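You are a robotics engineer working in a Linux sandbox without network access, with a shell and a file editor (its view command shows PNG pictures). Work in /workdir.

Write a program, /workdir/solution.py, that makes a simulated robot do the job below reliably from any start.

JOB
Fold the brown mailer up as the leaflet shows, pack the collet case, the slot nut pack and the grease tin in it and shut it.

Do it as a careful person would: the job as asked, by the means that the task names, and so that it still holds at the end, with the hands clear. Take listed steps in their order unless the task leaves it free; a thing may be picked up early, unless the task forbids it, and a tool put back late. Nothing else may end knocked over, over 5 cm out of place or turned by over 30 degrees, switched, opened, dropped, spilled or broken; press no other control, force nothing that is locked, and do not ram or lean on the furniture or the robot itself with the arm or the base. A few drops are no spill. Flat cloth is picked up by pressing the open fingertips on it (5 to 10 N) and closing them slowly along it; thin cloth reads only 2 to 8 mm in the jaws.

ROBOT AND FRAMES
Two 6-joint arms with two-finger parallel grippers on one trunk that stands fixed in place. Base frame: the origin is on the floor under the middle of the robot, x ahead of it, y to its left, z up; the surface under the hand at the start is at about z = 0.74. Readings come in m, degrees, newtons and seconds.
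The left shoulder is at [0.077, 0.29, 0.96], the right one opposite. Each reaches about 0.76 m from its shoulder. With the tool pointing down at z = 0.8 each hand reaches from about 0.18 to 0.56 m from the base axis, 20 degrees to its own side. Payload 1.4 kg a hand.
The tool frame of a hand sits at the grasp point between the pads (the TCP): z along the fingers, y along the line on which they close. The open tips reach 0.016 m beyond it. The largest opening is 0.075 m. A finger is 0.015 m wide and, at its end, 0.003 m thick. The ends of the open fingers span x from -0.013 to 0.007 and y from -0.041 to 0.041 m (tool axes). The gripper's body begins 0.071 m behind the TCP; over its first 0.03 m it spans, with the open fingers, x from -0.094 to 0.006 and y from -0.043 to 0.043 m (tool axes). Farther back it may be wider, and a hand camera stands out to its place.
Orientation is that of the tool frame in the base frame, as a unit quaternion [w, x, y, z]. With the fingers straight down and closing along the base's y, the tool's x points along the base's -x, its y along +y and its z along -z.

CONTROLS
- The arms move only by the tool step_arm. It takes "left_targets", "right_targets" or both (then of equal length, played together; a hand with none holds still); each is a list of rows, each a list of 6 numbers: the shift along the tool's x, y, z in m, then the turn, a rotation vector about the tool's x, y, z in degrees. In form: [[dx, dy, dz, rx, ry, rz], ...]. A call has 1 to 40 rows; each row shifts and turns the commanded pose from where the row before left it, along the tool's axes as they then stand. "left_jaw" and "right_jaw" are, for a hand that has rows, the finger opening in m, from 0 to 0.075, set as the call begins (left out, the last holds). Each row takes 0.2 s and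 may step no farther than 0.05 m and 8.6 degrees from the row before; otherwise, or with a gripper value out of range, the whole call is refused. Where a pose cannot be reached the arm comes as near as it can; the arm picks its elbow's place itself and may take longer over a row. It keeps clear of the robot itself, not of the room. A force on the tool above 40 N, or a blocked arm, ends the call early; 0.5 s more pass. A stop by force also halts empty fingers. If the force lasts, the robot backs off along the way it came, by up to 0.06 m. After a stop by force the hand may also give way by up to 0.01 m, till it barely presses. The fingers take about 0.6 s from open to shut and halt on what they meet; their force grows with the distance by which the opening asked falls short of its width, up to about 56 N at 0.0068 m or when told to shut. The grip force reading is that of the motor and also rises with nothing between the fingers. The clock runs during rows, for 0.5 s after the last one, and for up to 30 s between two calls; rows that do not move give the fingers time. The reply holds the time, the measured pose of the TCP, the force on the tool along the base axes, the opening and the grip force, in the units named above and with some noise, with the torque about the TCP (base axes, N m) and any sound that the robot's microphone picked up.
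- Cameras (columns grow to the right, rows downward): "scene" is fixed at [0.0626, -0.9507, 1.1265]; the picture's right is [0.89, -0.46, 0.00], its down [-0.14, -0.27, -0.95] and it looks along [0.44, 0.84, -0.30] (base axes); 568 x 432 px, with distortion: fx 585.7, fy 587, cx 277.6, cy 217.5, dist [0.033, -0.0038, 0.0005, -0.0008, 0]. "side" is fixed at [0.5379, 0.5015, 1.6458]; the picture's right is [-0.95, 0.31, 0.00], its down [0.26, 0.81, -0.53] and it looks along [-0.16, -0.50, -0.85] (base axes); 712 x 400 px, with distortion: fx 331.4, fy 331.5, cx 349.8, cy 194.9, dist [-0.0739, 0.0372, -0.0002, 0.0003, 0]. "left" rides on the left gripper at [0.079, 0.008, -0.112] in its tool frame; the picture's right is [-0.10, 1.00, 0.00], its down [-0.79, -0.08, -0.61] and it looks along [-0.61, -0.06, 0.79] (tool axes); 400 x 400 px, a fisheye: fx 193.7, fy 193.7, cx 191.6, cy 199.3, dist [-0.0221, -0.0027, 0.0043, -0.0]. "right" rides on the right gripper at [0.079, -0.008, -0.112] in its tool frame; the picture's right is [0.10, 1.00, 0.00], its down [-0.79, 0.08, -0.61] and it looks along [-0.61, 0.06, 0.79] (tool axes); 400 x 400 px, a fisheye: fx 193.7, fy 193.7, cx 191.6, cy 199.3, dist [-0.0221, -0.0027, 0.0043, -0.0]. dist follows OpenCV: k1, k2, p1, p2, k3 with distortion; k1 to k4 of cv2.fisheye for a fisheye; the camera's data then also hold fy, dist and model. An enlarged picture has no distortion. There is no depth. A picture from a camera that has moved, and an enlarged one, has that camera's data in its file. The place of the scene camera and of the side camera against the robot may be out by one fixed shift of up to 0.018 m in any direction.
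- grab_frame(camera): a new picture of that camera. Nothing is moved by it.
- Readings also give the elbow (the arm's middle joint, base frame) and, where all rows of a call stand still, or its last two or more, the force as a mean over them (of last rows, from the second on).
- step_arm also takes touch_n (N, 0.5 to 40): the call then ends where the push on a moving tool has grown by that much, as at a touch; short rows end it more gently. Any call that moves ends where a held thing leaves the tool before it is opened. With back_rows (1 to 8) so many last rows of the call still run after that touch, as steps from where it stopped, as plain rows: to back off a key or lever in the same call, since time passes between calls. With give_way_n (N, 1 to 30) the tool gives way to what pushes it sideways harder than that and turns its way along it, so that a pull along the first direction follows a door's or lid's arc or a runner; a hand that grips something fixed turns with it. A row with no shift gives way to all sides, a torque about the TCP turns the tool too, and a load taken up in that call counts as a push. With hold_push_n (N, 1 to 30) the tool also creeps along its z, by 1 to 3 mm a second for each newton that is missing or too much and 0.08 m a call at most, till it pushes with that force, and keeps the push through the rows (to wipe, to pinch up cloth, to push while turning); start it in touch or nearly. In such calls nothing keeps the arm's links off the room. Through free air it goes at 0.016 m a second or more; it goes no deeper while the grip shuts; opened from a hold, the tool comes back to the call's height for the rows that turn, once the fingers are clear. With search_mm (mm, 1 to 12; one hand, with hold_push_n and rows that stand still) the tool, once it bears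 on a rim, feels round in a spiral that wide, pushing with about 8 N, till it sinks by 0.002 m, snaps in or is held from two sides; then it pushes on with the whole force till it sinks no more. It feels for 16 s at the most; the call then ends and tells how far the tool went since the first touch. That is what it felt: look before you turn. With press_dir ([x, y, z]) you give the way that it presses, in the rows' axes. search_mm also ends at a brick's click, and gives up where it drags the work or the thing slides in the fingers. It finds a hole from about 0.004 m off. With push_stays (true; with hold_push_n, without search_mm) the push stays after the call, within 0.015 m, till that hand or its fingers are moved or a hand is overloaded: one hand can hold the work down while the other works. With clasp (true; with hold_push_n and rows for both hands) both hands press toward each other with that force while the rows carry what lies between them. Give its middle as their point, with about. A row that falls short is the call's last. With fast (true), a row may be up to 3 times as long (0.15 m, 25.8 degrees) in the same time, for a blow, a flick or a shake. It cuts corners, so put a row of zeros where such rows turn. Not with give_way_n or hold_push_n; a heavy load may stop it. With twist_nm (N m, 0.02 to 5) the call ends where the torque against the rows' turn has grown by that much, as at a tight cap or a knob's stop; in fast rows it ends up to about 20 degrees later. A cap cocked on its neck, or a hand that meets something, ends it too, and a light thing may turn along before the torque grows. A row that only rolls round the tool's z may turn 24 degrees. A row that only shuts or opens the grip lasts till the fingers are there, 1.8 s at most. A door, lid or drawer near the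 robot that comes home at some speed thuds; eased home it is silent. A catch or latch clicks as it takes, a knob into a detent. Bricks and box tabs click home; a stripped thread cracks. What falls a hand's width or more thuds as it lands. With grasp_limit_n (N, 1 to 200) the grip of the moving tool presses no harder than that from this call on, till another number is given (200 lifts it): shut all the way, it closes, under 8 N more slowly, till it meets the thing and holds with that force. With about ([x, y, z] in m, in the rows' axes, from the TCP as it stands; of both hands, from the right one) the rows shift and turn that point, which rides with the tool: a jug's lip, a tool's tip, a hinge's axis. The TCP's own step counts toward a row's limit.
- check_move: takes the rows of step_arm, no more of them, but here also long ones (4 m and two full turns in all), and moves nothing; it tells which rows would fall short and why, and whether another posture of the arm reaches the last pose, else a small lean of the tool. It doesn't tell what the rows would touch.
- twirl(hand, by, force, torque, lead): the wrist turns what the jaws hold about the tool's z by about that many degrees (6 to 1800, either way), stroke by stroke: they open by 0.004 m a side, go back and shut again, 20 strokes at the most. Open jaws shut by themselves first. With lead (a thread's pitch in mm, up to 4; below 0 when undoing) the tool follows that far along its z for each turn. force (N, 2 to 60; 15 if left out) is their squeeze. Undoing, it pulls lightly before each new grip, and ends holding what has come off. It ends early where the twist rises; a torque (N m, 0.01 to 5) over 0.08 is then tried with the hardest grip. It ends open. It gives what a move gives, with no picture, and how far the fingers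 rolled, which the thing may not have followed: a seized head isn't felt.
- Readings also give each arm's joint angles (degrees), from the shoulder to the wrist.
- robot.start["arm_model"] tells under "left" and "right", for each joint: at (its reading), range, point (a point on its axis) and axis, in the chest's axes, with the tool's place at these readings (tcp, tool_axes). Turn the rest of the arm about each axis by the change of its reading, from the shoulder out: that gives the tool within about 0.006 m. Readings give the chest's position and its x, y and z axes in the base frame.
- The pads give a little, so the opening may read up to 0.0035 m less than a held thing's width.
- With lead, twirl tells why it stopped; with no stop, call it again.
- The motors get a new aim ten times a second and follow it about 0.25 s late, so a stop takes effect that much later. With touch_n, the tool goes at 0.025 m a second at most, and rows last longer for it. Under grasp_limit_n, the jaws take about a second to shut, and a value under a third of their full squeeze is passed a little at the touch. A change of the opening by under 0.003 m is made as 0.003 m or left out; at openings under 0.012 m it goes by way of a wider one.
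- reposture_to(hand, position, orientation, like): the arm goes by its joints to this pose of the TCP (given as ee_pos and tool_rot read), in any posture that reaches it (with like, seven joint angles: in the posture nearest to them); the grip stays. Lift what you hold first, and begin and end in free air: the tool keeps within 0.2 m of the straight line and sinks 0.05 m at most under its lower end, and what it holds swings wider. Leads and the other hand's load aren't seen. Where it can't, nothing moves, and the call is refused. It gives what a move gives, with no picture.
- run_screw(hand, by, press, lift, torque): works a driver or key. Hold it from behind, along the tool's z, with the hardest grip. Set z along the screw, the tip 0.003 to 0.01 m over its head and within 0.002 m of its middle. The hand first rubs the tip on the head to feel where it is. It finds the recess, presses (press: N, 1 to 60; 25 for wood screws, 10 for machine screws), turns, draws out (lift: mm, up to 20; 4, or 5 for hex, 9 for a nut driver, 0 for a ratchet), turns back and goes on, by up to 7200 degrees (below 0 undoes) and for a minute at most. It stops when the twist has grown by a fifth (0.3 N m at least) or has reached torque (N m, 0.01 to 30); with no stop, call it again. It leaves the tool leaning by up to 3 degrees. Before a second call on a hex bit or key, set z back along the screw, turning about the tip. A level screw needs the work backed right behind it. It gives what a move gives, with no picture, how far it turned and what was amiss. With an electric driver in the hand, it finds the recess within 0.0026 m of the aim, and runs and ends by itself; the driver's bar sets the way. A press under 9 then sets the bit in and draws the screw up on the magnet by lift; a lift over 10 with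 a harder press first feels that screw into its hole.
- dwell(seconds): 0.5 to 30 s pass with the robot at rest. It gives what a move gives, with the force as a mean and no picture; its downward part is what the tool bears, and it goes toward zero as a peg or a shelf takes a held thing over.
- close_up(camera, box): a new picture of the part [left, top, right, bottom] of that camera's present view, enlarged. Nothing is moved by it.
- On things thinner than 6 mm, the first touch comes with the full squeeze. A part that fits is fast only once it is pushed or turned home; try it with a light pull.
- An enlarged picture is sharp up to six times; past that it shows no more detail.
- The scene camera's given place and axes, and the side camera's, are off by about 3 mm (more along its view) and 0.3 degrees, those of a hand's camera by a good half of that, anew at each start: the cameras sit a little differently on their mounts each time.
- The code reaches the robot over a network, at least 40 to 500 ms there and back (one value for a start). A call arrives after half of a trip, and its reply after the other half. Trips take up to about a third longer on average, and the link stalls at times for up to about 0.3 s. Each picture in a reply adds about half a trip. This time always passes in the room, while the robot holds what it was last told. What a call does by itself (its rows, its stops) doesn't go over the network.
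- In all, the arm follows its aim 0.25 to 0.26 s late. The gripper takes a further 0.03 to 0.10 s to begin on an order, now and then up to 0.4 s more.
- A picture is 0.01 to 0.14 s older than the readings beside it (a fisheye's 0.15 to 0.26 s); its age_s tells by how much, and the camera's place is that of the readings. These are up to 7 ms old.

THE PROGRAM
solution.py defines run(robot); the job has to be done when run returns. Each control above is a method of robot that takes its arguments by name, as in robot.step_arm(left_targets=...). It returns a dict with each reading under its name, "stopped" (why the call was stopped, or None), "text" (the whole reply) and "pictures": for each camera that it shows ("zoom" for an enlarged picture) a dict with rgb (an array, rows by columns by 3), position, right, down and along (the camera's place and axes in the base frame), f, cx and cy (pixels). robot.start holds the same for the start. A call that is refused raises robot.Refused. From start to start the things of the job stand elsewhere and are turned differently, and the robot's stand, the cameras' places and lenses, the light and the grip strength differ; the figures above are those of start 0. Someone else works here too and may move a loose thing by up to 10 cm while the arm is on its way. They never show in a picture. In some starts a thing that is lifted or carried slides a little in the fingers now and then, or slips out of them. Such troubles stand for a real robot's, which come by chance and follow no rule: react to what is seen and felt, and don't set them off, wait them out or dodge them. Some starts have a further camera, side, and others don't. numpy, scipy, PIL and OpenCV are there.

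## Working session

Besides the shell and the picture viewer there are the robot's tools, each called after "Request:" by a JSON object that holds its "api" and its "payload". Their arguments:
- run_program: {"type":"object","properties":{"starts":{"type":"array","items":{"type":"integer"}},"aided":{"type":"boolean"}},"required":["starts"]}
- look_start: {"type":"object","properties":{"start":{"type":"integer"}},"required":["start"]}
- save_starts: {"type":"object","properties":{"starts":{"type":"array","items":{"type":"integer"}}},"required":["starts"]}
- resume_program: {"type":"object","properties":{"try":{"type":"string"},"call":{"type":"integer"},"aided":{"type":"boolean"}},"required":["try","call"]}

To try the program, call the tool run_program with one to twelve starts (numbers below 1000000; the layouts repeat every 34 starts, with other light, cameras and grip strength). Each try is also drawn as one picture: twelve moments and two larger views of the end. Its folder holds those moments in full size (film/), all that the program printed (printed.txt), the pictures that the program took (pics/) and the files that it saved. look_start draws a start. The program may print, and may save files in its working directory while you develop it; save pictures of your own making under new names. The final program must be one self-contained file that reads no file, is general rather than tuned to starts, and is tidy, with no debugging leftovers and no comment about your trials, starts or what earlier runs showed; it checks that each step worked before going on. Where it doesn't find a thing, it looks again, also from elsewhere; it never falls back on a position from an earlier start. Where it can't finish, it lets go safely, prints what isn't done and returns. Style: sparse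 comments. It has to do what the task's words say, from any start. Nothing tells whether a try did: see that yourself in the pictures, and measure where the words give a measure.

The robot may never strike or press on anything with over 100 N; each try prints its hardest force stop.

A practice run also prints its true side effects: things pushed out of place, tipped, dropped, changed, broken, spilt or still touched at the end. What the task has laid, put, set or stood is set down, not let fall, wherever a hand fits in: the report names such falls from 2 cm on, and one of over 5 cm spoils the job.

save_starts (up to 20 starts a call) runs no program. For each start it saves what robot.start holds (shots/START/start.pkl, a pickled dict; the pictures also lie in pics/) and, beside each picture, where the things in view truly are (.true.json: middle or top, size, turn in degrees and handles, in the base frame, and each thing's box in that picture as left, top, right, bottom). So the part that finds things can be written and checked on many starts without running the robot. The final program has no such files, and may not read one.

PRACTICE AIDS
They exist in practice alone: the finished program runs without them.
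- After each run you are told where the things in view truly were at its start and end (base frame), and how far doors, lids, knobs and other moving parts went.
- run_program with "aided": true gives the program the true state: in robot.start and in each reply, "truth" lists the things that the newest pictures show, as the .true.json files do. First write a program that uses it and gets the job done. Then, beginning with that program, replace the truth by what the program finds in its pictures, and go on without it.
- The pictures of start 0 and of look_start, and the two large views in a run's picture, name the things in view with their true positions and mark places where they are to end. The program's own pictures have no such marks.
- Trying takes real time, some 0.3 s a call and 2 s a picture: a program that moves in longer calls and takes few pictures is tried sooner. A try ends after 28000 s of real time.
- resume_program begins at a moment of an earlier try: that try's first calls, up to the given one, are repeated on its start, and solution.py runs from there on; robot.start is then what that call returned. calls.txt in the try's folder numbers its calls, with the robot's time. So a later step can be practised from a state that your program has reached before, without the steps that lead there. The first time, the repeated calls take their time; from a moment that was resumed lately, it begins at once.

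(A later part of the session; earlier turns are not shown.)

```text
truly, at the end (base frame, m): brown mailer middle [0.399, 0.024, 0.741], turned -88.0 degrees; collet case middle [0.402, -0.032, 0.753], turned 6.0 degrees; slot nut pack middle [0.39, 0.075, 0.754], turned -178.0 degrees; grease tin middle [0.385, 0.023, 0.752], turned -55.0 degrees; brown mailer left wall top middle [0.396, 0.114, 0.794], turned to 93.5 degrees (shut 90.0, open 0.0); brown mailer left front ear middle [0.365, 0.113, 0.767], turned to 89.5 degrees (shut 90.0, open 0.0); brown mailer left outer wall middle [0.396, 0.118, 0.768], turned to 89.5 degrees (shut 90.0, open 0.0); brown mailer left lid wing middle [0.396, 0.107, 0.773], turned to 88.7 degrees (shut 90.0, open 0.0); brown mailer left inner wall middle [0.396, 0.111, 0.768], turned to 85.8 degrees (shut 90.0, open 0.0); brown mailer left back ear middle [0.426, 0.115, 0.766], turned to 89.5 degrees (shut 90.0, open 0.0); leaflet middle [0.594, -0.397, 0.873], turned -90.0 degrees; brown mailer right wall top middle [0.402, -0.066, 0.794], turned to 93.6 degrees (shut 90.0, open 0.0); brown mailer right outer wall middle [0.402, -0.069, 0.768], turned to 89.5 degrees (shut 90.0, open 0.0); brown mailer right inner wall middle [0.402, -0.062, 0.768], turned to 85.8 degrees (shut 90.0, open 0.0); brown mailer right lid wing middle [0.402, -0.058, 0.773], turned to 88.6 degrees (shut 90.0, open 0.0); brown mailer right back ear middle [0.432, -0.065, 0.766], turned to 89.5 degrees (shut 90.0, open 0.0)
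truly, parts that move: brown mailer left outer wall turns from 90 (shut) to 0 (open) degrees: -0 at the start, -2.2 to 90.5 on the way, 89.5 at the end; brown mailer left wall top turns from 90 (shut) to 0 (open) degrees: 0 at the start, -0.4 to 98.5 on the way, 93.5 at the end; brown mailer right front ear turns from 90 (shut) to 0 (open) degrees: -0 at the start, -9.9 to 142.1 on the way, 89.5 at the end; brown mailer left inner wall turns from 90 (shut) to 0 (open) degrees: 0 at the start, -0.3 to 107.7 on the way, 85.8 at the end; brown mailer left back ear turns from 90 (shut) to 0 (open) degrees: 0 at the start, -4.5 to 134.9 on the way, 89.5 at the end; brown mailer left front ear turns from 90 (shut) to 0 (open) degrees: -0 at the start, -5.6 to 146.9 on the way, 89.5 at the end; brown mailer front wall turns from 90 (shut) to 0 (open) degrees: 0 at the start, 0 to 139.4 on the way, 89.1 at the end; brown mailer right outer wall turns from 90 (shut) to 0 (open) degrees: -0 at the start, -0.3 to 90.5 on the way, 89.5 at the end
The mailer is folded, packed and shut.

start 708: the program ran to its end; ended at 1105 s after 976 calls; force stops 0; side effects: none; picture: runs/188_start708/film.png
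truly, at the start (base frame, m): brown mailer middle [0.368, 0.208, 0.741], turned 56.0 degrees; collet case middle [0.41, -0.129, 0.75], turned 136.0 degrees; brown mailer inside top [0.365, 0.211, 0.743], turned 56.0 degrees; slot nut pack middle [0.299, -0.048, 0.751], turned 150.0 degrees; grease tin middle [0.238, 0.478, 0.749], turned 173.0 degrees; brown mailer lid middle [0.236, 0.299, 0.741], turned to -0.0 degrees (shut 90.0, open 0.0); brown mailer left inner wall middle [0.266, 0.061, 0.741], turned to 0.0 degrees (shut 90.0, open 0.0); brown mailer back wall middle [0.301, 0.254, 0.741], turned to -0.0 degrees (shut 90.0, open 0.0); brown mailer left wall top middle [0.283, 0.085, 0.741], turned to 0.0 degrees (shut 90.0, open 0.0); brown mailer right lid wing middle [0.293, 0.383, 0.741], turned to 0.0 degrees (shut 90.0, open 0.0); brown mailer tuck flap middle [0.174, 0.341, 0.741], turned to -0.0 degrees (shut 90.0, open 0.0); brown mailer left outer wall middle [0.3, 0.11, 0.741], turned to -0.0 degrees (shut 90.0, open 0.0); brown mailer left front ear middle [0.369, 0.07, 0.741], turned to -0.0 degrees (shut 90.0, open 0.0); brown mailer left lid wing middle [0.178, 0.216, 0.741], turned to 0.0 degrees (shut 90.0, open 0.0); brown mailer right back ear middle [0.367, 0.347, 0.741], turned to 0.0 degrees (shut 90.0, open 0.0); brown mailer left back ear middle [0.238, 0.16, 0.741], turned to 0.0 degrees (shut 90.0, open 0.0)
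truly, at the end (base frame, m): brown mailer middle [0.404, 0.036, 0.741], turned -91.0 degrees; collet case middle [0.405, -0.017, 0.753], turned -179.0 degrees; grease tin middle [0.388, 0.036, 0.752], turned 51.0 degrees; brown mailer left wall top middle [0.406, 0.126, 0.794], turned to 92.8 degrees (shut 90.0, open 0.0); leaflet middle [0.566, -0.358, 0.873], turned -89.0 degrees; brown mailer left outer wall middle [0.406, 0.13, 0.768], turned to 89.5 degrees (shut 90.0, open 0.0); brown mailer left lid wing middle [0.406, 0.119, 0.773], turned to 88.7 degrees (shut 90.0, open 0.0); brown mailer left inner wall middle [0.406, 0.123, 0.768], turned to 86.4 degrees (shut 90.0, open 0.0); brown mailer left back ear middle [0.436, 0.126, 0.766], turned to 89.5 degrees (shut 90.0, open 0.0); brown mailer right wall top middle [0.402, -0.054, 0.794], turned to 93.7 degrees (shut 90.0, open 0.0); brown mailer right front ear middle [0.371, -0.053, 0.767], turned to 89.5 degrees (shut 90.0, open 0.0); brown mailer right outer wall middle [0.402, -0.057, 0.768], turned to 89.5 degrees (shut 90.0, open 0.0); brown mailer right inner wall middle [0.402, -0.05, 0.768], turned to 85.6 degrees (shut 90.0, open 0.0); brown mailer front wall middle [0.35, 0.038, 0.768], turned to 89.1 degrees (shut 90.0, open 0.0); brown mailer lid middle [0.404, 0.036, 0.792], turned to 91.1 degrees (shut 90.0, open 0.0); brown mailer right lid wing middle [0.402, -0.046, 0.773], turned to 88.7 degrees (shut 90.0, open 0.0)
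truly, parts that move: brown mailer lid turns from 90 (shut) to 0 (open) degrees: -0 at the start, -1.7 to 91.1 on the way, 91.1 at the end; brown mailer left inner wall turns from 90 (shut) to 0 (open) degrees: 0 at the start, -0.2 to 111.4 on the way, 86.4 at the end; brown mailer back wall turns from 90 (shut) to 0 (open) degrees: -0 at the start, -0.1 to 91.5 on the way, 91.4 at the end; brown mailer left wall top turns from 90 (shut) to 0 (open) degrees: 0 at the start, -0.2 to 98.7 on the way, 92.8 at the end; brown mailer right lid wing turns from 90 (shut) to 0 (open) degrees: 0 at the start, 0 to 89.6 on the way, 88.7 at the end; brown mailer tuck flap turns from 90 (shut) to 0 (open) degrees: -0 at the start, -0 to 132.1 on the way, 88.4 at the end; brown mailer left outer wall turns from 90 (shut) to 0 (open) degrees: -0 at the start, -3.4 to 90.7 on the way, 89.5 at the end; brown mailer left front ear turns from 90 (shut) to 0 (open) degrees: -0 at the start, -6.1 to 141.7 on the way, 89.5 at the end
bringing the mailer into place: a finger slips off the edge
The mailer is folded, packed and shut.

start 709: the program ran to its end; ended at 977 s after 851 calls; force stops 0; side effects: none; picture: runs/188_start709/film.png
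truly, at the start (base frame, m): brown mailer middle [0.377, 0.004, 0.741], turned -114.0 degrees; collet case middle [0.439, -0.248, 0.75], turned -118.0 degrees; brown mailer inside top [0.381, 0.002, 0.743], turned -114.0 degrees; slot nut pack middle [0.344, -0.27, 0.751], turned -30.0 degrees; grease tin middle [0.379, 0.264, 0.749], turned -1.0 degrees; brown mailer left front ear middle [0.351, 0.14, 0.741], turned to -0.0 degrees (shut 90.0, open 0.0); brown mailer front wall middle [0.304, 0.036, 0.741], turned to 0.0 degrees (shut 90.0, open 0.0); brown mailer left outer wall middle [0.426, 0.114, 0.741], turned to -0.0 degrees (shut 90.0, open 0.0); brown mailer left wall top middle [0.438, 0.141, 0.741], turned to 0.0 degrees (shut 90.0, open 0.0); brown mailer left inner wall middle [0.45, 0.168, 0.741], turned to 0.0 degrees (shut 90.0, open 0.0); brown mailer right wall top middle [0.317, -0.133, 0.741], turned to 0.0 degrees (shut 90.0, open 0.0); brown mailer right inner wall middle [0.305, -0.16, 0.741], turned to 0.0 degrees (shut 90.0, open 0.0); brown mailer right outer wall middle [0.329, -0.106, 0.741], turned to -0.0 degrees (shut 90.0, open 0.0); brown mailer left back ear middle [0.496, 0.076, 0.741], turned to 0.0 degrees (shut 90.0, open 0.0); brown mailer right front ear middle [0.259, -0.068, 0.741], turned to -0.0 degrees (shut 90.0, open 0.0); brown mailer back wall middle [0.451, -0.029, 0.741], turned to -0.0 degrees (shut 90.0, open 0.0)
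truly, at the end (base frame, m): brown mailer middle [0.401, 0.023, 0.741], turned -90.0 degrees; collet case middle [0.401, -0.032, 0.753], turned 180.0 degrees; brown mailer inside top [0.405, 0.023, 0.743], turned -90.0 degrees; slot nut pack middle [0.399, 0.077, 0.754], turned -2.0 degrees; grease tin middle [0.388, 0.025, 0.752], turned 2.0 degrees; brown mailer left wall top middle [0.401, 0.113, 0.794], turned to 93.2 degrees (shut 90.0, open 0.0); brown mailer left front ear middle [0.37, 0.114, 0.767], turned to 89.5 degrees (shut 90.0, open 0.0); brown mailer left outer wall middle [0.401, 0.117, 0.768], turned to 89.5 degrees (shut 90.0, open 0.0); brown mailer left lid wing middle [0.401, 0.106, 0.773], turned to 88.7 degrees (shut 90.0, open 0.0); brown mailer left inner wall middle [0.401, 0.11, 0.768], turned to 86.1 degrees (shut 90.0, open 0.0); brown mailer left back ear middle [0.431, 0.113, 0.766], turned to 89.5 degrees (shut 90.0, open 0.0); brown mailer right wall top middle [0.4, -0.067, 0.794], turned to 93.5 degrees (shut 90.0, open 0.0); brown mailer right front ear middle [0.369, -0.067, 0.767], turned to 89.5 degrees (shut 90.0, open 0.0); brown mailer right outer wall middle [0.4, -0.07, 0.768], turned to 89.5 degrees (shut 90.0, open 0.0); brown mailer right inner wall middle [0.4, -0.063, 0.768], turned to 85.8 degrees (shut 90.0, open 0.0); brown mailer right lid wing middle [0.4, -0.059, 0.773], turned to 88.7 degrees (shut 90.0, open 0.0)
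truly, parts that move: brown mailer left front ear turns from 90 (shut) to 0 (open) degrees: -0 at the start, -5.5 to 144 on the way, 89.5 at the end; brown mailer front wall turns from 90 (shut) to 0 (open) degrees: 0 at the start, 0 to 139.3 on the way, 89.1 at the end; brown mailer left outer wall turns from 90 (shut) to 0 (open) degrees: -0 at the start, -3.8 to 90.7 on the way, 89.5 at the end; brown mailer left wall top turns from 90 (shut) to 0 (open) degrees: 0 at the start, -0.3 to 95 on the way, 93.2 at the end; brown mailer left inner wall turns from 90 (shut) to 0 (open) degrees: 0 at the start, -0.2 to 102.6 on the way, 86.1 at the end; brown mailer right wall top turns from 90 (shut) to 0 (open) degrees: 0 at the start, -0.1 to 95 on the way, 93.5 at the end; brown mailer right inner wall turns from 90 (shut) to 0 (open) degrees: 0 at the start, -0.1 to 109.8 on the way, 85.8 at the end; brown mailer right outer wall turns from 90 (shut) to 0 (open) degrees: -0 at the start, -0.2 to 90.5 on the way, 89.5 at the end
The mailer is folded, packed and shut.

start 710: the program ran to its end; ended at 952 s after 824 calls; force stops 0; side effects: none; picture: runs/188_start710/film.png
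truly, at the start (base frame, m): brown mailer middle [0.414, -0.024, 0.741], turned -75.0 degrees; collet case middle [0.446, -0.271, 0.75], turned -7.0 degrees; brown mailer inside top [0.417, -0.023, 0.743], turned -75.0 degrees; slot nut pack middle [0.618, -0.183, 0.751], turned 167.0 degrees; grease tin middle [0.639, 0.202, 0.749], turned -146.0 degrees; brown mailer left front ear middle [0.307, 0.065, 0.741], turned to -0.0 degrees (shut 90.0, open 0.0); brown mailer left wall top middle [0.374, 0.121, 0.741], turned to 0.0 degrees (shut 90.0, open 0.0); brown mailer left outer wall middle [0.382, 0.092, 0.741], turned to -0.0 degrees (shut 90.0, open 0.0); brown mailer left inner wall middle [0.367, 0.149, 0.741], turned to 0.0 degrees (shut 90.0, open 0.0); brown mailer front wall middle [0.336, -0.045, 0.741], turned to 0.0 degrees (shut 90.0, open 0.0); brown mailer left back ear middle [0.46, 0.106, 0.741], turned to 0.0 degrees (shut 90.0, open 0.0); brown mailer right front ear middle [0.367, -0.154, 0.741], turned to -0.0 degrees (shut 90.0, open 0.0); brown mailer back wall middle [0.491, -0.003, 0.741], turned to -0.0 degrees (shut 90.0, open 0.0); brown mailer right outer wall middle [0.445, -0.14, 0.741], turned to -0.0 degrees (shut 90.0, open 0.0); brown mailer left lid wing middle [0.542, 0.116, 0.741], turned to 0.0 degrees (shut 90.0, open 0.0); brown mailer right wall top middle [0.453, -0.169, 0.741], turned to 0.0 degrees (shut 90.0, open 0.0)
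truly, at the end (base frame, m): brown mailer middle [0.397, 0.025, 0.741], turned -89.0 degrees; collet case middle [0.392, -0.025, 0.753], turned 1.0 degrees; brown mailer inside top [0.401, 0.025, 0.743], turned -89.0 degrees; slot nut pack middle [0.393, 0.08, 0.754], turned -179.0 degrees; grease tin middle [0.385, 0.028, 0.752], turned -148.0 degrees; brown mailer left wall top middle [0.396, 0.115, 0.794], turned to 93.7 degrees (shut 90.0, open 0.0); brown mailer left front ear middle [0.365, 0.115, 0.767], turned to 89.5 degrees (shut 90.0, open 0.0); brown mailer left outer wall middle [0.396, 0.119, 0.768], turned to 89.5 degrees (shut 90.0, open 0.0); brown mailer left lid wing middle [0.396, 0.108, 0.773], turned to 88.7 degrees (shut 90.0, open 0.0); brown mailer left inner wall middle [0.396, 0.111, 0.768], turned to 85.6 degrees (shut 90.0, open 0.0); brown mailer left back ear middle [0.426, 0.116, 0.766], turned to 89.5 degrees (shut 90.0, open 0.0); brown mailer right wall top middle [0.399, -0.065, 0.794], turned to 93.6 degrees (shut 90.0, open 0.0); brown mailer right front ear middle [0.368, -0.066, 0.767], turned to 89.5 degrees (shut 90.0, open 0.0); brown mailer right outer wall middle [0.399, -0.068, 0.768], turned to 89.5 degrees (shut 90.0, open 0.0); brown mailer right inner wall middle [0.399, -0.061, 0.768], turned to 85.7 degrees (shut 90.0, open 0.0); brown mailer right lid wing middle [0.399, -0.057, 0.773], turned to 88.7 degrees (shut 90.0, open 0.0)
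truly, parts that move: brown mailer left front ear turns from 90 (shut) to 0 (open) degrees: -0 at the start, -6.1 to 144.3 on the way, 89.5 at the end; brown mailer left wall top turns from 90 (shut) to 0 (open) degrees: 0 at the start, -0.2 to 98.6 on the way, 93.7 at the end; brown mailer left outer wall turns from 90 (shut) to 0 (open) degrees: -0 at the start, -2.2 to 90.5 on the way, 89.5 at the end; brown mailer left inner wall turns from 90 (shut) to 0 (open) degrees: 0 at the start, -0.1 to 97.8 on the way, 85.6 at the end; brown mailer front wall turns from 90 (shut) to 0 (open) degrees: 0 at the start, 0 to 139.6 on the way, 89.1 at the end; brown mailer left back ear turns from 90 (shut) to 0 (open) degrees: 0 at the start, -4.6 to 133.3 on the way, 89.5 at the end; brown mailer right front ear turns from 90 (shut) to 0 (open) degrees: -0 at the start, -10.2 to 142 on the way, 89.5 at the end; brown mailer back wall turns from 90 (shut) to 0 (open) degrees: -0 at the start, -0 to 91.5 on the way, 91.4 at the end
raising the front wall: the finger slips off the edge
The mailer is folded, packed and shut.

start 711: the program ran to its end; ended at 1202 s after 1049 calls; force stops 0; side effects: none; picture: runs/188_start711/film.png
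truly, at the start (base frame, m): brown mailer middle [0.413, 0.152, 0.741], turned 2.0 degrees; collet case middle [0.283, -0.217, 0.75], turned 105.0 degrees; brown mailer inside top [0.413, 0.156, 0.743], turned 2.0 degrees; slot nut pack middle [0.461, -0.067, 0.751], turned -178.0 degrees; grease tin middle [0.29, 0.496, 0.749], turned -119.0 degrees; brown mailer left back ear middle [0.297, 0.227, 0.741], turned to 0.0 degrees (shut 90.0, open 0.0); brown mailer back wall middle [0.41, 0.233, 0.741], turned to -0.0 degrees (shut 90.0, open 0.0); brown mailer left lid wing middle [0.306, 0.308, 0.741], turned to 0.0 degrees (shut 90.0, open 0.0); brown mailer lid middle [0.407, 0.312, 0.741], turned to -0.0 degrees (shut 90.0, open 0.0); brown mailer left front ear middle [0.303, 0.068, 0.741], turned to -0.0 degrees (shut 90.0, open 0.0); brown mailer left outer wall middle [0.293, 0.147, 0.741], turned to -0.0 degrees (shut 90.0, open 0.0); brown mailer left wall top middle [0.264, 0.146, 0.741], turned to 0.0 degrees (shut 90.0, open 0.0); brown mailer tuck flap middle [0.404, 0.387, 0.741], turned to -0.0 degrees (shut 90.0, open 0.0); brown mailer left inner wall middle [0.234, 0.145, 0.741], turned to 0.0 degrees (shut 90.0, open 0.0); brown mailer front wall middle [0.417, 0.072, 0.741], turned to 0.0 degrees (shut 90.0, open 0.0); brown mailer right lid wing middle [0.508, 0.317, 0.741], turned to 0.0 degrees (shut 90.0, open 0.0)
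truly, at the end (base frame, m): brown mailer middle [0.407, 0.033, 0.741], turned -91.0 degrees; collet case middle [0.4, -0.021, 0.753], turned 1.0 degrees; brown mailer inside top [0.411, 0.033, 0.743], turned -91.0 degrees; slot nut pack middle [0.403, 0.084, 0.754], turned 177.0 degrees; grease tin middle [0.397, 0.034, 0.752], turned 178.0 degrees; leaflet middle [0.556, -0.374, 0.873], turned -89.0 degrees; brown mailer left wall top middle [0.408, 0.123, 0.794], turned to 93.5 degrees (shut 90.0, open 0.0); brown mailer left front ear middle [0.377, 0.123, 0.767], turned to 89.5 degrees (shut 90.0, open 0.0); brown mailer left outer wall middle [0.408, 0.126, 0.768], turned to 89.5 degrees (shut 90.0, open 0.0); brown mailer left lid wing middle [0.408, 0.115, 0.773], turned to 88.7 degrees (shut 90.0, open 0.0); brown mailer left inner wall middle [0.408, 0.119, 0.768], turned to 85.7 degrees (shut 90.0, open 0.0); brown mailer left back ear middle [0.438, 0.122, 0.766], turned to 89.5 degrees (shut 90.0, open 0.0); brown mailer right wall top middle [0.406, -0.058, 0.794], turned to 93.3 degrees (shut 90.0, open 0.0); brown mailer right front ear middle [0.375, -0.057, 0.767], turned to 89.5 degrees (shut 90.0, open 0.0); brown mailer right outer wall middle [0.406, -0.061, 0.768], turned to 89.5 degrees (shut 90.0, open 0.0); brown mailer right inner wall middle [0.406, -0.054, 0.768], turned to 86.0 degrees (shut 90.0, open 0.0)
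truly, parts that move: brown mailer left back ear turns from 90 (shut) to 0 (open) degrees: 0 at the start, -4.8 to 137.8 on the way, 89.5 at the end; brown mailer back wall turns from 90 (shut) to 0 (open) degrees: -0 at the start, -0 to 91.5 on the way, 91.4 at the end; brown mailer left lid wing turns from 90 (shut) to 0 (open) degrees: 0 at the start, -6.7 to 90.1 on the way, 88.7 at the end; brown mailer lid turns from 90 (shut) to 0 (open) degrees: -0 at the start, -1 to 91.2 on the way, 91.2 at the end; brown mailer left front ear turns from 90 (shut) to 0 (open) degrees: -0 at the start, -5.7 to 142 on the way, 89.5 at the end; brown mailer left outer wall turns from 90 (shut) to 0 (open) degrees: -0 at the start, -3.2 to 90.7 on the way, 89.5 at the end; brown mailer left wall top turns from 90 (shut) to 0 (open) degrees: 0 at the start, -0.4 to 98.7 on the way, 93.5 at the end; brown mailer tuck flap turns from 90 (shut) to 0 (open) degrees: -0 at the start, -0 to 142.9 on the way, 88.4 at the end
carrying the slot nut pack: stopped in row 7 (right hand): the held thing left the tool; the commanded pose is now the measured one
picking up the slot nut pack: stopped in row 4 (right hand): the held thing left the tool; the commanded pose is now the measured one
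The mailer is folded, packed and shut.

start 712: the program ran to its end; ended at 864 s after 733 calls; force stops 0; side effects: none; picture: runs/188_start712/film.png
truly, at the start (base frame, m): brown mailer middle [0.42, 0.022, 0.741], turned -68.0 degrees; collet case middle [0.411, -0.319, 0.75], turned 84.0 degrees; brown mailer inside top [0.424, 0.023, 0.743], turned -68.0 degrees; slot nut pack middle [0.32, -0.344, 0.751], turned 93.0 degrees; grease tin middle [0.485, 0.312, 0.749], turned 114.0 degrees; brown mailer right front ear middle [0.39, -0.113, 0.741], turned to -0.0 degrees (shut 90.0, open 0.0); brown mailer right wall top middle [0.478, -0.117, 0.741], turned to 0.0 degrees (shut 90.0, open 0.0); brown mailer right inner wall middle [0.489, -0.144, 0.741], turned to 0.0 degrees (shut 90.0, open 0.0); brown mailer right outer wall middle [0.466, -0.089, 0.741], turned to -0.0 degrees (shut 90.0, open 0.0); brown mailer front wall middle [0.346, -0.009, 0.741], turned to 0.0 degrees (shut 90.0, open 0.0); brown mailer left front ear middle [0.304, 0.097, 0.741], turned to -0.0 degrees (shut 90.0, open 0.0); brown mailer right back ear middle [0.537, -0.053, 0.741], turned to 0.0 degrees (shut 90.0, open 0.0); brown mailer left outer wall middle [0.375, 0.133, 0.741], turned to -0.0 degrees (shut 90.0, open 0.0); brown mailer left wall top middle [0.363, 0.16, 0.741], turned to 0.0 degrees (shut 90.0, open 0.0); brown mailer left inner wall middle [0.352, 0.187, 0.741], turned to 0.0 degrees (shut 90.0, open 0.0); brown mailer back wall middle [0.495, 0.053, 0.741], turned to -0.0 degrees (shut 90.0, open 0.0)
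truly, at the end (base frame, m): brown mailer middle [0.395, 0.035, 0.741], turned -85.0 degrees; collet case middle [0.396, -0.018, 0.753], turned 7.0 degrees; brown mailer inside top [0.399, 0.036, 0.743], turned -85.0 degrees; slot nut pack middle [0.383, 0.089, 0.754], turned -175.0 degrees; grease tin middle [0.383, 0.034, 0.752], turned 118.0 degrees; brown mailer left wall top middle [0.387, 0.125, 0.794], turned to 93.6 degrees (shut 90.0, open 0.0); brown mailer left front ear middle [0.356, 0.122, 0.767], turned to 89.5 degrees (shut 90.0, open 0.0); brown mailer left outer wall middle [0.386, 0.128, 0.768], turned to 89.5 degrees (shut 90.0, open 0.0); brown mailer left lid wing middle [0.387, 0.117, 0.773], turned to 88.7 degrees (shut 90.0, open 0.0); brown mailer left inner wall middle [0.387, 0.121, 0.768], turned to 85.6 degrees (shut 90.0, open 0.0); brown mailer left back ear middle [0.416, 0.128, 0.766], turned to 89.5 degrees (shut 90.0, open 0.0); leaflet middle [0.566, -0.476, 0.873], turned -88.0 degrees; brown mailer right wall top middle [0.403, -0.055, 0.794], turned to 93.5 degrees (shut 90.0, open 0.0); brown mailer right front ear middle [0.372, -0.057, 0.767], turned to 89.5 degrees (shut 90.0, open 0.0); brown mailer right outer wall middle [0.403, -0.058, 0.768], turned to 89.5 degrees (shut 90.0, open 0.0); brown mailer right inner wall middle [0.402, -0.051, 0.768], turned to 85.7 degrees (shut 90.0, open 0.0)
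truly, parts that move: brown mailer right front ear turns from 90 (shut) to 0 (open) degrees: -0 at the start, -9.9 to 144 on the way, 89.5 at the end; brown mailer right wall top turns from 90 (shut) to 0 (open) degrees: 0 at the start, -0.2 to 95 on the way, 93.5 at the end; brown mailer right inner wall turns from 90 (shut) to 0 (open) degrees: 0 at the start, -0.1 to 109.7 on the way, 85.7 at the end; brown mailer right outer wall turns from 90 (shut) to 0 (open) degrees: -0 at the start, -0 to 90.5 on the way, 89.5 at the end; brown mailer front wall turns from 90 (shut) to 0 (open) degrees: 0 at the start, 0 to 139.5 on the way, 89 at the end; brown mailer left front ear turns from 90 (shut) to 0 (open) degrees: -0 at the start, -5.8 to 143.5 on the way, 89.5 at the end; brown mailer right back ear turns from 90 (shut) to 0 (open) degrees: 0 at the start, -1.2 to 134.8 on the way, 89.5 at the end; brown mailer left outer wall turns from 90 (shut) to 0 (open) degrees: -0 at the start, -3.3 to 90.7 on the way, 89.5 at the end
The mailer is folded, packed and shut.

start 713: the program ran to its end; ended at 1092 s after 996 calls; force stops 0; side effects: none; picture: runs/188_start713/film.png
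truly, at the start (base frame, m): brown mailer middle [0.423, 0.099, 0.741], turned -17.0 degrees; collet case middle [0.279, -0.213, 0.75], turned -39.0 degrees; brown mailer inside top [0.424, 0.103, 0.743], turned -17.0 degrees; slot nut pack middle [0.311, -0.092, 0.751], turned -16.0 degrees; grease tin middle [0.442, 0.42, 0.749], turned -53.0 degrees; brown mailer left back ear middle [0.338, 0.209, 0.741], turned to 0.0 degrees (shut 90.0, open 0.0); brown mailer left lid wing middle [0.374, 0.283, 0.741], turned to 0.0 degrees (shut 90.0, open 0.0); brown mailer left outer wall middle [0.308, 0.135, 0.741], turned to -0.0 degrees (shut 90.0, open 0.0); brown mailer left wall top middle [0.28, 0.144, 0.741], turned to 0.0 degrees (shut 90.0, open 0.0); brown mailer left inner wall middle [0.252, 0.153, 0.741], turned to 0.0 degrees (shut 90.0, open 0.0); brown mailer back wall middle [0.447, 0.176, 0.741], turned to -0.0 degrees (shut 90.0, open 0.0); brown mailer front wall middle [0.399, 0.023, 0.741], turned to 0.0 degrees (shut 90.0, open 0.0); brown mailer lid middle [0.47, 0.252, 0.741], turned to -0.0 degrees (shut 90.0, open 0.0); brown mailer left front ear middle [0.291, 0.058, 0.741], turned to -0.0 degrees (shut 90.0, open 0.0); brown mailer tuck flap middle [0.493, 0.324, 0.741], turned to -0.0 degrees (shut 90.0, open 0.0); brown mailer right front ear middle [0.508, -0.01, 0.741], turned to -0.0 degrees (shut 90.0, open 0.0)
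truly, at the end (base frame, m): brown mailer middle [0.385, 0.018, 0.741], turned -92.0 degrees; collet case middle [0.374, -0.035, 0.753], turned 1.0 degrees; brown mailer inside top [0.389, 0.018, 0.743], turned -92.0 degrees; slot nut pack middle [0.384, 0.074, 0.754], turned -12.0 degrees; grease tin middle [0.373, 0.021, 0.752], turned -55.0 degrees; brown mailer left wall top middle [0.387, 0.108, 0.794], turned to 93.6 degrees (shut 90.0, open 0.0); brown mailer left front ear middle [0.356, 0.109, 0.767], turned to 89.5 degrees (shut 90.0, open 0.0); brown mailer left outer wall middle [0.387, 0.112, 0.768], turned to 89.5 degrees (shut 90.0, open 0.0); brown mailer left lid wing middle [0.387, 0.101, 0.773], turned to 88.7 degrees (shut 90.0, open 0.0); brown mailer left inner wall middle [0.387, 0.105, 0.768], turned to 85.6 degrees (shut 90.0, open 0.0); brown mailer left back ear middle [0.417, 0.107, 0.766], turned to 89.5 degrees (shut 90.0, open 0.0); brown mailer right wall top middle [0.382, -0.072, 0.794], turned to 93.5 degrees (shut 90.0, open 0.0); brown mailer right front ear middle [0.351, -0.071, 0.767], turned to 89.5 degrees (shut 90.0, open 0.0); leaflet middle [0.591, -0.44, 0.873], turned -91.0 degrees; brown mailer right outer wall middle [0.382, -0.075, 0.768], turned to 89.5 degrees (shut 90.0, open 0.0); brown mailer right inner wall middle [0.382, -0.068, 0.768], turned to 85.7 degrees (shut 90.0, open 0.0)
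truly, parts that move: brown mailer left back ear turns from 90 (shut) to 0 (open) degrees: 0 at the start, -4.2 to 134.7 on the way, 89.5 at the end; brown mailer left lid wing turns from 90 (shut) to 0 (open) degrees: 0 at the start, -4.8 to 91.8 on the way, 88.7 at the end; brown mailer left outer wall turns from 90 (shut) to 0 (open) degrees: -0 at the start, -2.4 to 90.5 on the way, 89.5 at the end; brown mailer left wall top turns from 90 (shut) to 0 (open) degrees: 0 at the start, -0.2 to 98.8 on the way, 93.6 at the end; brown mailer left inner wall turns from 90 (shut) to 0 (open) degrees: 0 at the start, -0.2 to 105.3 on the way, 85.6 at the end; brown mailer back wall turns from 90 (shut) to 0 (open) degrees: -0 at the start, -0 to 91.5 on the way, 91.4 at the end; brown mailer front wall turns from 90 (shut) to 0 (open) degrees: 0 at the start, -0.1 to 139.5 on the way, 89.1 at the end; brown mailer lid turns from 90 (shut) to 0 (open) degrees: -0 at the start, -1.2 to 91.1 on the way, 91.1 at the end
bringing the mailer into place: a finger slips off the edge
bringing the mailer into place: a finger slips off the edge
The mailer is folded, packed and shut.

start 714: the program ran to its end; ended at 1166 s after 877 calls; force stops 0; side effects: none; picture: runs/188_start714/film.png
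truly, at the start (base frame, m): brown mailer middle [0.486, 0.077, 0.741], turned 42.0 degrees; collet case middle [0.41, -0.392, 0.75], turned -61.0 degrees; brown mailer inside top [0.484, 0.08, 0.743], turned 42.0 degrees; slot nut pack middle [0.381, -0.187, 0.751], turned 89.0 degrees; grease tin middle [0.581, 0.349, 0.749], turned -111.0 degrees; brown mailer lid middle [0.379, 0.195, 0.741], turned to -0.0 degrees (shut 90.0, open 0.0); brown mailer left lid wing middle [0.303, 0.128, 0.741], turned to 0.0 degrees (shut 90.0, open 0.0); brown mailer tuck flap middle [0.328, 0.251, 0.741], turned to -0.0 degrees (shut 90.0, open 0.0); brown mailer back wall middle [0.432, 0.137, 0.741], turned to -0.0 degrees (shut 90.0, open 0.0); brown mailer left inner wall middle [0.354, -0.043, 0.741], turned to 0.0 degrees (shut 90.0, open 0.0); brown mailer left back ear middle [0.349, 0.059, 0.741], turned to 0.0 degrees (shut 90.0, open 0.0); brown mailer left wall top middle [0.375, -0.024, 0.741], turned to 0.0 degrees (shut 90.0, open 0.0); brown mailer right lid wing middle [0.453, 0.264, 0.741], turned to 0.0 degrees (shut 90.0, open 0.0); brown mailer left outer wall middle [0.398, -0.004, 0.741], turned to -0.0 degrees (shut 90.0, open 0.0); brown mailer left front ear middle [0.456, -0.058, 0.741], turned to -0.0 degrees (shut 90.0, open 0.0); brown mailer right back ear middle [0.517, 0.212, 0.741], turned to 0.0 degrees (shut 90.0, open 0.0)
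truly, at the end (base frame, m): brown mailer middle [0.393, 0.051, 0.741], turned -86.0 degrees; collet case middle [0.4, 0.004, 0.753], turned 9.0 degrees; brown mailer inside top [0.397, 0.052, 0.743], turned -86.0 degrees; slot nut pack middle [0.388, 0.108, 0.754], turned 3.0 degrees; grease tin middle [0.379, 0.055, 0.752], turned -109.0 degrees; brown mailer left wall top middle [0.386, 0.141, 0.794], turned to 93.4 degrees (shut 90.0, open 0.0); brown mailer left front ear middle [0.356, 0.139, 0.767], turned to 89.5 degrees (shut 90.0, open 0.0); brown mailer left outer wall middle [0.386, 0.145, 0.768], turned to 89.5 degrees (shut 90.0, open 0.0); brown mailer left lid wing middle [0.387, 0.133, 0.773], turned to 88.7 degrees (shut 90.0, open 0.0); brown mailer left inner wall middle [0.387, 0.137, 0.768], turned to 85.9 degrees (shut 90.0, open 0.0); brown mailer left back ear middle [0.416, 0.143, 0.766], turned to 89.5 degrees (shut 90.0, open 0.0); leaflet middle [0.606, -0.426, 0.873], turned -98.0 degrees; brown mailer right wall top middle [0.399, -0.039, 0.794], turned to 93.4 degrees (shut 90.0, open 0.0); brown mailer right front ear middle [0.369, -0.041, 0.767], turned to 89.5 degrees (shut 90.0, open 0.0); brown mailer right outer wall middle [0.4, -0.042, 0.768], turned to 89.5 degrees (shut 90.0, open 0.0); brown mailer lid middle [0.393, 0.051, 0.792], turned to 91.1 degrees (shut 90.0, open 0.0)
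truly, parts that move: brown mailer lid turns from 90 (shut) to 0 (open) degrees: -0 at the start, -1.3 to 91.1 on the way, 91.1 at the end; brown mailer left lid wing turns from 90 (shut) to 0 (open) degrees: 0 at the start, -8 to 90.1 on the way, 88.7 at the end; brown mailer tuck flap turns from 90 (shut) to 0 (open) degrees: -0 at the start, -0.1 to 136.6 on the way, 88.4 at the end; brown mailer back wall turns from 90 (shut) to 0 (open) degrees: -0 at the start, -0 to 91.5 on the way, 91.4 at the end; brown mailer left inner wall turns from 90 (shut) to 0 (open) degrees: 0 at the start, -0.1 to 99.8 on the way, 85.9 at the end; brown mailer left back ear turns from 90 (shut) to 0 (open) degrees: 0 at the start, -3.6 to 130 on the way, 89.5 at the end; brown mailer left wall top turns from 90 (shut) to 0 (open) degrees: 0 at the start, -0.1 to 95 on the way, 93.4 at the end; brown mailer right lid wing turns from 90 (shut) to 0 (open) degrees: 0 at the start, 0 to 91.7 on the way, 88.7 at the end
The mailer is folded, packed and shut.

start 739: the program ran to its end; ended at 1198 s after 988 calls; force stops 0; side effects: none; picture: runs/188_start739/film.png
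truly, at the start (base frame, m): brown mailer middle [0.367, -0.035, 0.741], turned -25.0 degrees; collet case middle [0.222, -0.348, 0.75], turned -17.0 degrees; brown mailer inside top [0.369, -0.031, 0.743], turned -25.0 degrees; slot nut pack middle [0.253, -0.206, 0.751], turned -170.0 degrees; grease tin middle [0.238, 0.28, 0.749], turned -63.0 degrees; brown mailer left back ear middle [0.299, 0.085, 0.741], turned to 0.0 degrees (shut 90.0, open 0.0); brown mailer left lid wing middle [0.345, 0.154, 0.741], turned to 0.0 degrees (shut 90.0, open 0.0); brown mailer left outer wall middle [0.259, 0.017, 0.741], turned to -0.0 degrees (shut 90.0, open 0.0); brown mailer back wall middle [0.402, 0.038, 0.741], turned to -0.0 degrees (shut 90.0, open 0.0); brown mailer left wall top middle [0.232, 0.029, 0.741], turned to 0.0 degrees (shut 90.0, open 0.0); brown mailer lid middle [0.436, 0.109, 0.741], turned to -0.0 degrees (shut 90.0, open 0.0); brown mailer left inner wall middle [0.206, 0.042, 0.741], turned to 0.0 degrees (shut 90.0, open 0.0); brown mailer front wall middle [0.333, -0.107, 0.741], turned to 0.0 degrees (shut 90.0, open 0.0); brown mailer right front ear middle [0.436, -0.155, 0.741], turned to -0.0 degrees (shut 90.0, open 0.0); brown mailer left front ear middle [0.231, -0.058, 0.741], turned to -0.0 degrees (shut 90.0, open 0.0); brown mailer tuck flap middle [0.468, 0.177, 0.741], turned to -0.0 degrees (shut 90.0, open 0.0)
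truly, at the end (base frame, m): brown mailer middle [0.402, 0.031, 0.741], turned -89.0 degrees; collet case middle [0.395, -0.022, 0.753], turned -2.0 degrees; slot nut pack middle [0.397, 0.086, 0.754], turned 178.0 degrees; grease tin middle [0.391, 0.032, 0.752], turned -14.0 degrees; leaflet middle [0.46, -0.486, 0.873], turned -103.0 degrees; brown mailer left wall top middle [0.4, 0.121, 0.794], turned to 93.6 degrees (shut 90.0, open 0.0); brown mailer left front ear middle [0.369, 0.12, 0.767], turned to 89.5 degrees (shut 90.0, open 0.0); brown mailer left outer wall middle [0.4, 0.125, 0.768], turned to 89.5 degrees (shut 90.0, open 0.0); brown mailer left lid wing middle [0.401, 0.113, 0.773], turned to 88.7 degrees (shut 90.0, open 0.0); brown mailer left inner wall middle [0.4, 0.117, 0.768], turned to 85.7 degrees (shut 90.0, open 0.0); brown mailer left back ear middle [0.43, 0.122, 0.766], turned to 89.5 degrees (shut 90.0, open 0.0); brown mailer right wall top middle [0.404, -0.059, 0.794], turned to 94.0 degrees (shut 90.0, open 0.0); brown mailer right front ear middle [0.373, -0.06, 0.767], turned to 89.5 degrees (shut 90.0, open 0.0); door lever middle [0.556, 0.561, 1.021], turned to -0.0 degrees (shut 0.0, open 40.0); brown mailer right outer wall middle [0.404, -0.062, 0.768], turned to 89.5 degrees (shut 90.0, open 0.0); brown mailer right inner wall middle [0.404, -0.055, 0.768], turned to 85.2 degrees (shut 90.0, open 0.0)
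truly, parts that move: brown mailer left back ear turns from 90 (shut) to 0 (open) degrees: 0 at the start, -4.3 to 133.5 on the way, 89.5 at the end; brown mailer left lid wing turns from 90 (shut) to 0 (open) degrees: 0 at the start, -7.8 to 90.4 on the way, 88.7 at the end; brown mailer left outer wall turns from 90 (shut) to 0 (open) degrees: -0 at the start, -2.6 to 90.7 on the way, 89.5 at the end; brown mailer back wall turns from 90 (shut) to 0 (open) degrees: -0 at the start, -0.1 to 91.5 on the way, 91.4 at the end; brown mailer left wall top turns from 90 (shut) to 0 (open) degrees: 0 at the start, -0.2 to 98.6 on the way, 93.6 at the end; brown mailer lid turns from 90 (shut) to 0 (open) degrees: -0 at the start, -1.7 to 91.1 on the way, 91.1 at the end; brown mailer left inner wall turns from 90 (shut) to 0 (open) degrees: 0 at the start, -0.2 to 110.6 on the way, 85.7 at the end; brown mailer front wall turns from 90 (shut) to 0 (open) degrees: 0 at the start, -0.1 to 139.6 on the way, 89.1 at the end
picking up the grease tin: it has moved
picking up the grease tin: a pose is out of reach
The mailer is folded, packed and shut.

start 749: the program ran to its end; ended at 1061 s after 999 calls; force stops 0; side effects: none; picture: runs/188_start749/film.png
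truly, at the start (base frame, m): brown mailer middle [0.347, -0.02, 0.741], turned -66.0 degrees; collet case middle [0.295, -0.468, 0.75], turned 141.0 degrees; brown mailer inside top [0.351, -0.019, 0.743], turned -66.0 degrees; slot nut pack middle [0.256, -0.348, 0.751], turned 100.0 degrees; grease tin middle [0.246, 0.261, 0.749], turned -39.0 degrees; brown mailer left front ear middle [0.229, 0.051, 0.741], turned to -0.0 degrees (shut 90.0, open 0.0); brown mailer left outer wall middle [0.298, 0.089, 0.741], turned to -0.0 degrees (shut 90.0, open 0.0); brown mailer front wall middle [0.274, -0.053, 0.741], turned to 0.0 degrees (shut 90.0, open 0.0); brown mailer left wall top middle [0.286, 0.117, 0.741], turned to 0.0 degrees (shut 90.0, open 0.0); brown mailer left inner wall middle [0.274, 0.143, 0.741], turned to 0.0 degrees (shut 90.0, open 0.0); brown mailer left back ear middle [0.373, 0.115, 0.741], turned to 0.0 degrees (shut 90.0, open 0.0); brown mailer back wall middle [0.421, 0.012, 0.741], turned to -0.0 degrees (shut 90.0, open 0.0); brown mailer right front ear middle [0.321, -0.156, 0.741], turned to -0.0 degrees (shut 90.0, open 0.0); brown mailer right outer wall middle [0.396, -0.13, 0.741], turned to -0.0 degrees (shut 90.0, open 0.0); brown mailer left lid wing middle [0.453, 0.137, 0.741], turned to 0.0 degrees (shut 90.0, open 0.0); brown mailer lid middle [0.493, 0.044, 0.741], turned to -0.0 degrees (shut 90.0, open 0.0)
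truly, at the end (base frame, m): brown mailer middle [0.4, 0.031, 0.741], turned -91.0 degrees; collet case middle [0.394, -0.019, 0.753], turned 178.0 degrees; brown mailer inside top [0.404, 0.031, 0.743], turned -91.0 degrees; slot nut pack middle [0.215, -0.422, 0.751], turned 99.0 degrees; grease tin middle [0.246, 0.261, 0.749], turned -39.0 degrees; brown mailer left lid wing middle [0.456, 0.13, 0.848], turned to 3.5 degrees (shut 90.0, open 0.0); brown mailer left wall top middle [0.402, 0.121, 0.794], turned to 93.6 degrees (shut 90.0, open 0.0); leaflet middle [0.465, -0.536, 0.873], turned -90.0 degrees; brown mailer left front ear middle [0.372, 0.121, 0.767], turned to 89.5 degrees (shut 90.0, open 0.0); brown mailer left outer wall middle [0.402, 0.124, 0.768], turned to 89.5 degrees (shut 90.0, open 0.0); brown mailer left inner wall middle [0.402, 0.117, 0.768], turned to 85.6 degrees (shut 90.0, open 0.0); brown mailer left back ear middle [0.433, 0.12, 0.767], turned to 89.5 degrees (shut 90.0, open 0.0); brown mailer right lid wing middle [0.452, -0.072, 0.848], turned to 0.9 degrees (shut 90.0, open 0.0); brown mailer tuck flap middle [0.454, 0.029, 0.922], turned to 0.2 degrees (shut 90.0, open 0.0); brown mailer right wall top middle [0.398, -0.06, 0.794], turned to 93.7 degrees (shut 90.0, open 0.0); brown mailer right front ear middle [0.367, -0.059, 0.767], turned to 89.5 degrees (shut 90.0, open 0.0)
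truly, parts that move: brown mailer left front ear turns from 90 (shut) to 0 (open) degrees: -0 at the start, -5 to 149 on the way, 89.5 at the end; brown mailer left outer wall turns from 90 (shut) to 0 (open) degrees: -0 at the start, -2.6 to 90.7 on the way, 89.5 at the end; brown mailer front wall turns from 90 (shut) to 0 (open) degrees: 0 at the start, 0 to 139.7 on the way, 89.5 at the end; brown mailer left wall top turns from 90 (shut) to 0 (open) degrees: 0 at the start, -0.5 to 98.7 on the way, 93.6 at the end; brown mailer left inner wall turns from 90 (shut) to 0 (open) degrees: 0 at the start, -0.4 to 108.6 on the way, 85.6 at the end; brown mailer left back ear turns from 90 (shut) to 0 (open) degrees: 0 at the start, -4.1 to 132.5 on the way, 89.5 at the end; brown mailer back wall turns from 90 (shut) to 0 (open) degrees: -0 at the start, -0 to 89.5 on the way, 89.5 at the end; brown mailer right front ear turns from 90 (shut) to 0 (open) degrees: -0 at the start, -10.4 to 142.4 on the way, 89.5 at the end
picking up the slot nut pack: it has moved
packing the slot nut pack: there is no room to put the slot nut pack aside
packing the slot nut pack: there is no room to put the slot nut pack aside
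packing the slot nut pack: there is no room to put the slot nut pack aside
packing the slot nut pack: there is no room to put the slot nut pack aside
packing the slot nut pack: there is no room to put the slot nut pack aside
packing the slot nut pack: there is no room to put the slot nut pack aside
packing the slot nut pack: there is no room to put the slot nut pack aside
Stopped: the slot nut pack is not in the mailer. Not done: packing the things, shutting the lid.
```

```bash
cd /workdir && wc -l src/* && cat src/h_*.py
```

```text
   156 src/a_geom.py
    49 src/b_model.py
   255 src/c_robot.py
   355 src/d_vision.py
   223 src/e_job.py
   367 src/f_move.py
   465 src/g_fold.py
    66 src/h_pack.py
   140 src/i_close.py
    23 src/j_main.py
  2099 total


# ---------------------------------------------------------------- packing
class Packer(Folder):
    def over_berth(self, arm, thing, height, back=0, aside=0, push=0):
        """A thing over its berth, or aside toward the arm; the aim allows for the arm sinking toward its own side."""
        R = self.axes @ Ry(thing.tilt) @ askew(180, 0, -90, DIP)
        u = -aside * arm.side if aside else thing.berth[0] + 3.5 * arm.side
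        place = self.centre + self.axes @ (u, thing.berth[1] - back, height)
        return Pose(place, R, self.grasp(thing, place, 0, DIP).at, -push * UP)

    def inside(self, thing):
        return (abs((thing.place - self.centre) @ self.axes)[:2] < (75, 45)).all()

    def packed(self, thing):
        """Whether its place is in the box and the last views show its colour there."""
        shown = sum(view.overlap(view.colours[thing.colour], [thing.outline(view, *thing.place[:2], thing.yaw)])
                    for view in self.views)
        tell(self, f'{thing.name} shown {shown}')
        return shown > 40 and self.inside(thing)

    def fetch(self, thing):
        """Bring a thing to just above its berth; returns the hand that has it there, if any."""
        held = self.pick_up(thing, (DIP,), 45)
        if not held:
            return self.park(thing, self.work_area, self.work_area)
        arm = held[0]
        over = partial(self.over_berth, arm, thing)
        try:
            self.travel({arm: over(50, 12, 190)})
            self.carry(arm, thing, over(78, 12, 160), over(76, 12), over(62, 3), over(40), speed=70)
            return arm
        except Trouble as trouble:
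            print(f'carrying the {thing.name}: {trouble}')
        if self.holds(arm, thing):
            self.shift(arm, UP * max(90 - arm.point()[2], 0), speed=60)
            self.rig.move(arm, over(80, 12, 190), speed=60)
            self.put_down(arm, thing, DIP)
        else:
            thing.place = arm.point() * (1, 1, 0)
            self.back_off()
        self.find(thing, arm)

    def stow(self, thing):
        """Set a thing down in its berth; one that should be in the box and does not show there is looked for."""
        if self.inside(thing):
            return self.find(thing)
        rig, arm = self.rig, self.fetch(thing)
        if arm:
            over, floor = partial(self.over_berth, arm, thing), 3 + thing.size[1] / 2 * abs(sin(thing.tilt))
            with suppress(Trouble):
                rig.settle(arm)
                rig.move(arm, over(floor + 10), speed=50, rest=0)
                rig.move(arm, over(floor), over(floor, push=3), speed=25)
            tell(self, 'down', arm, over(0).at * [1, arm.side, 1])
            thing.place, thing.yaw = over(0).place, self.state[2] + 90
            rig.move(arm, over(floor), jaw=thing.size[1] + 6, rest=3)
            rig.move(arm, over(40), over(70, 8), speed=60, rest=0)
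            rig.move(arm, over(90, 20, 190))

    def pack(self):
        for thing in self.things:
            self.attempt(f'packing the {thing.name}', lambda: self.stow(thing), None, lambda: self.packed(thing), 7, needed=False)
            if not self.inside(thing):
                raise Trouble(f'the {thing.name} is not in the mailer')
            tell(self, str(where(self)))
```

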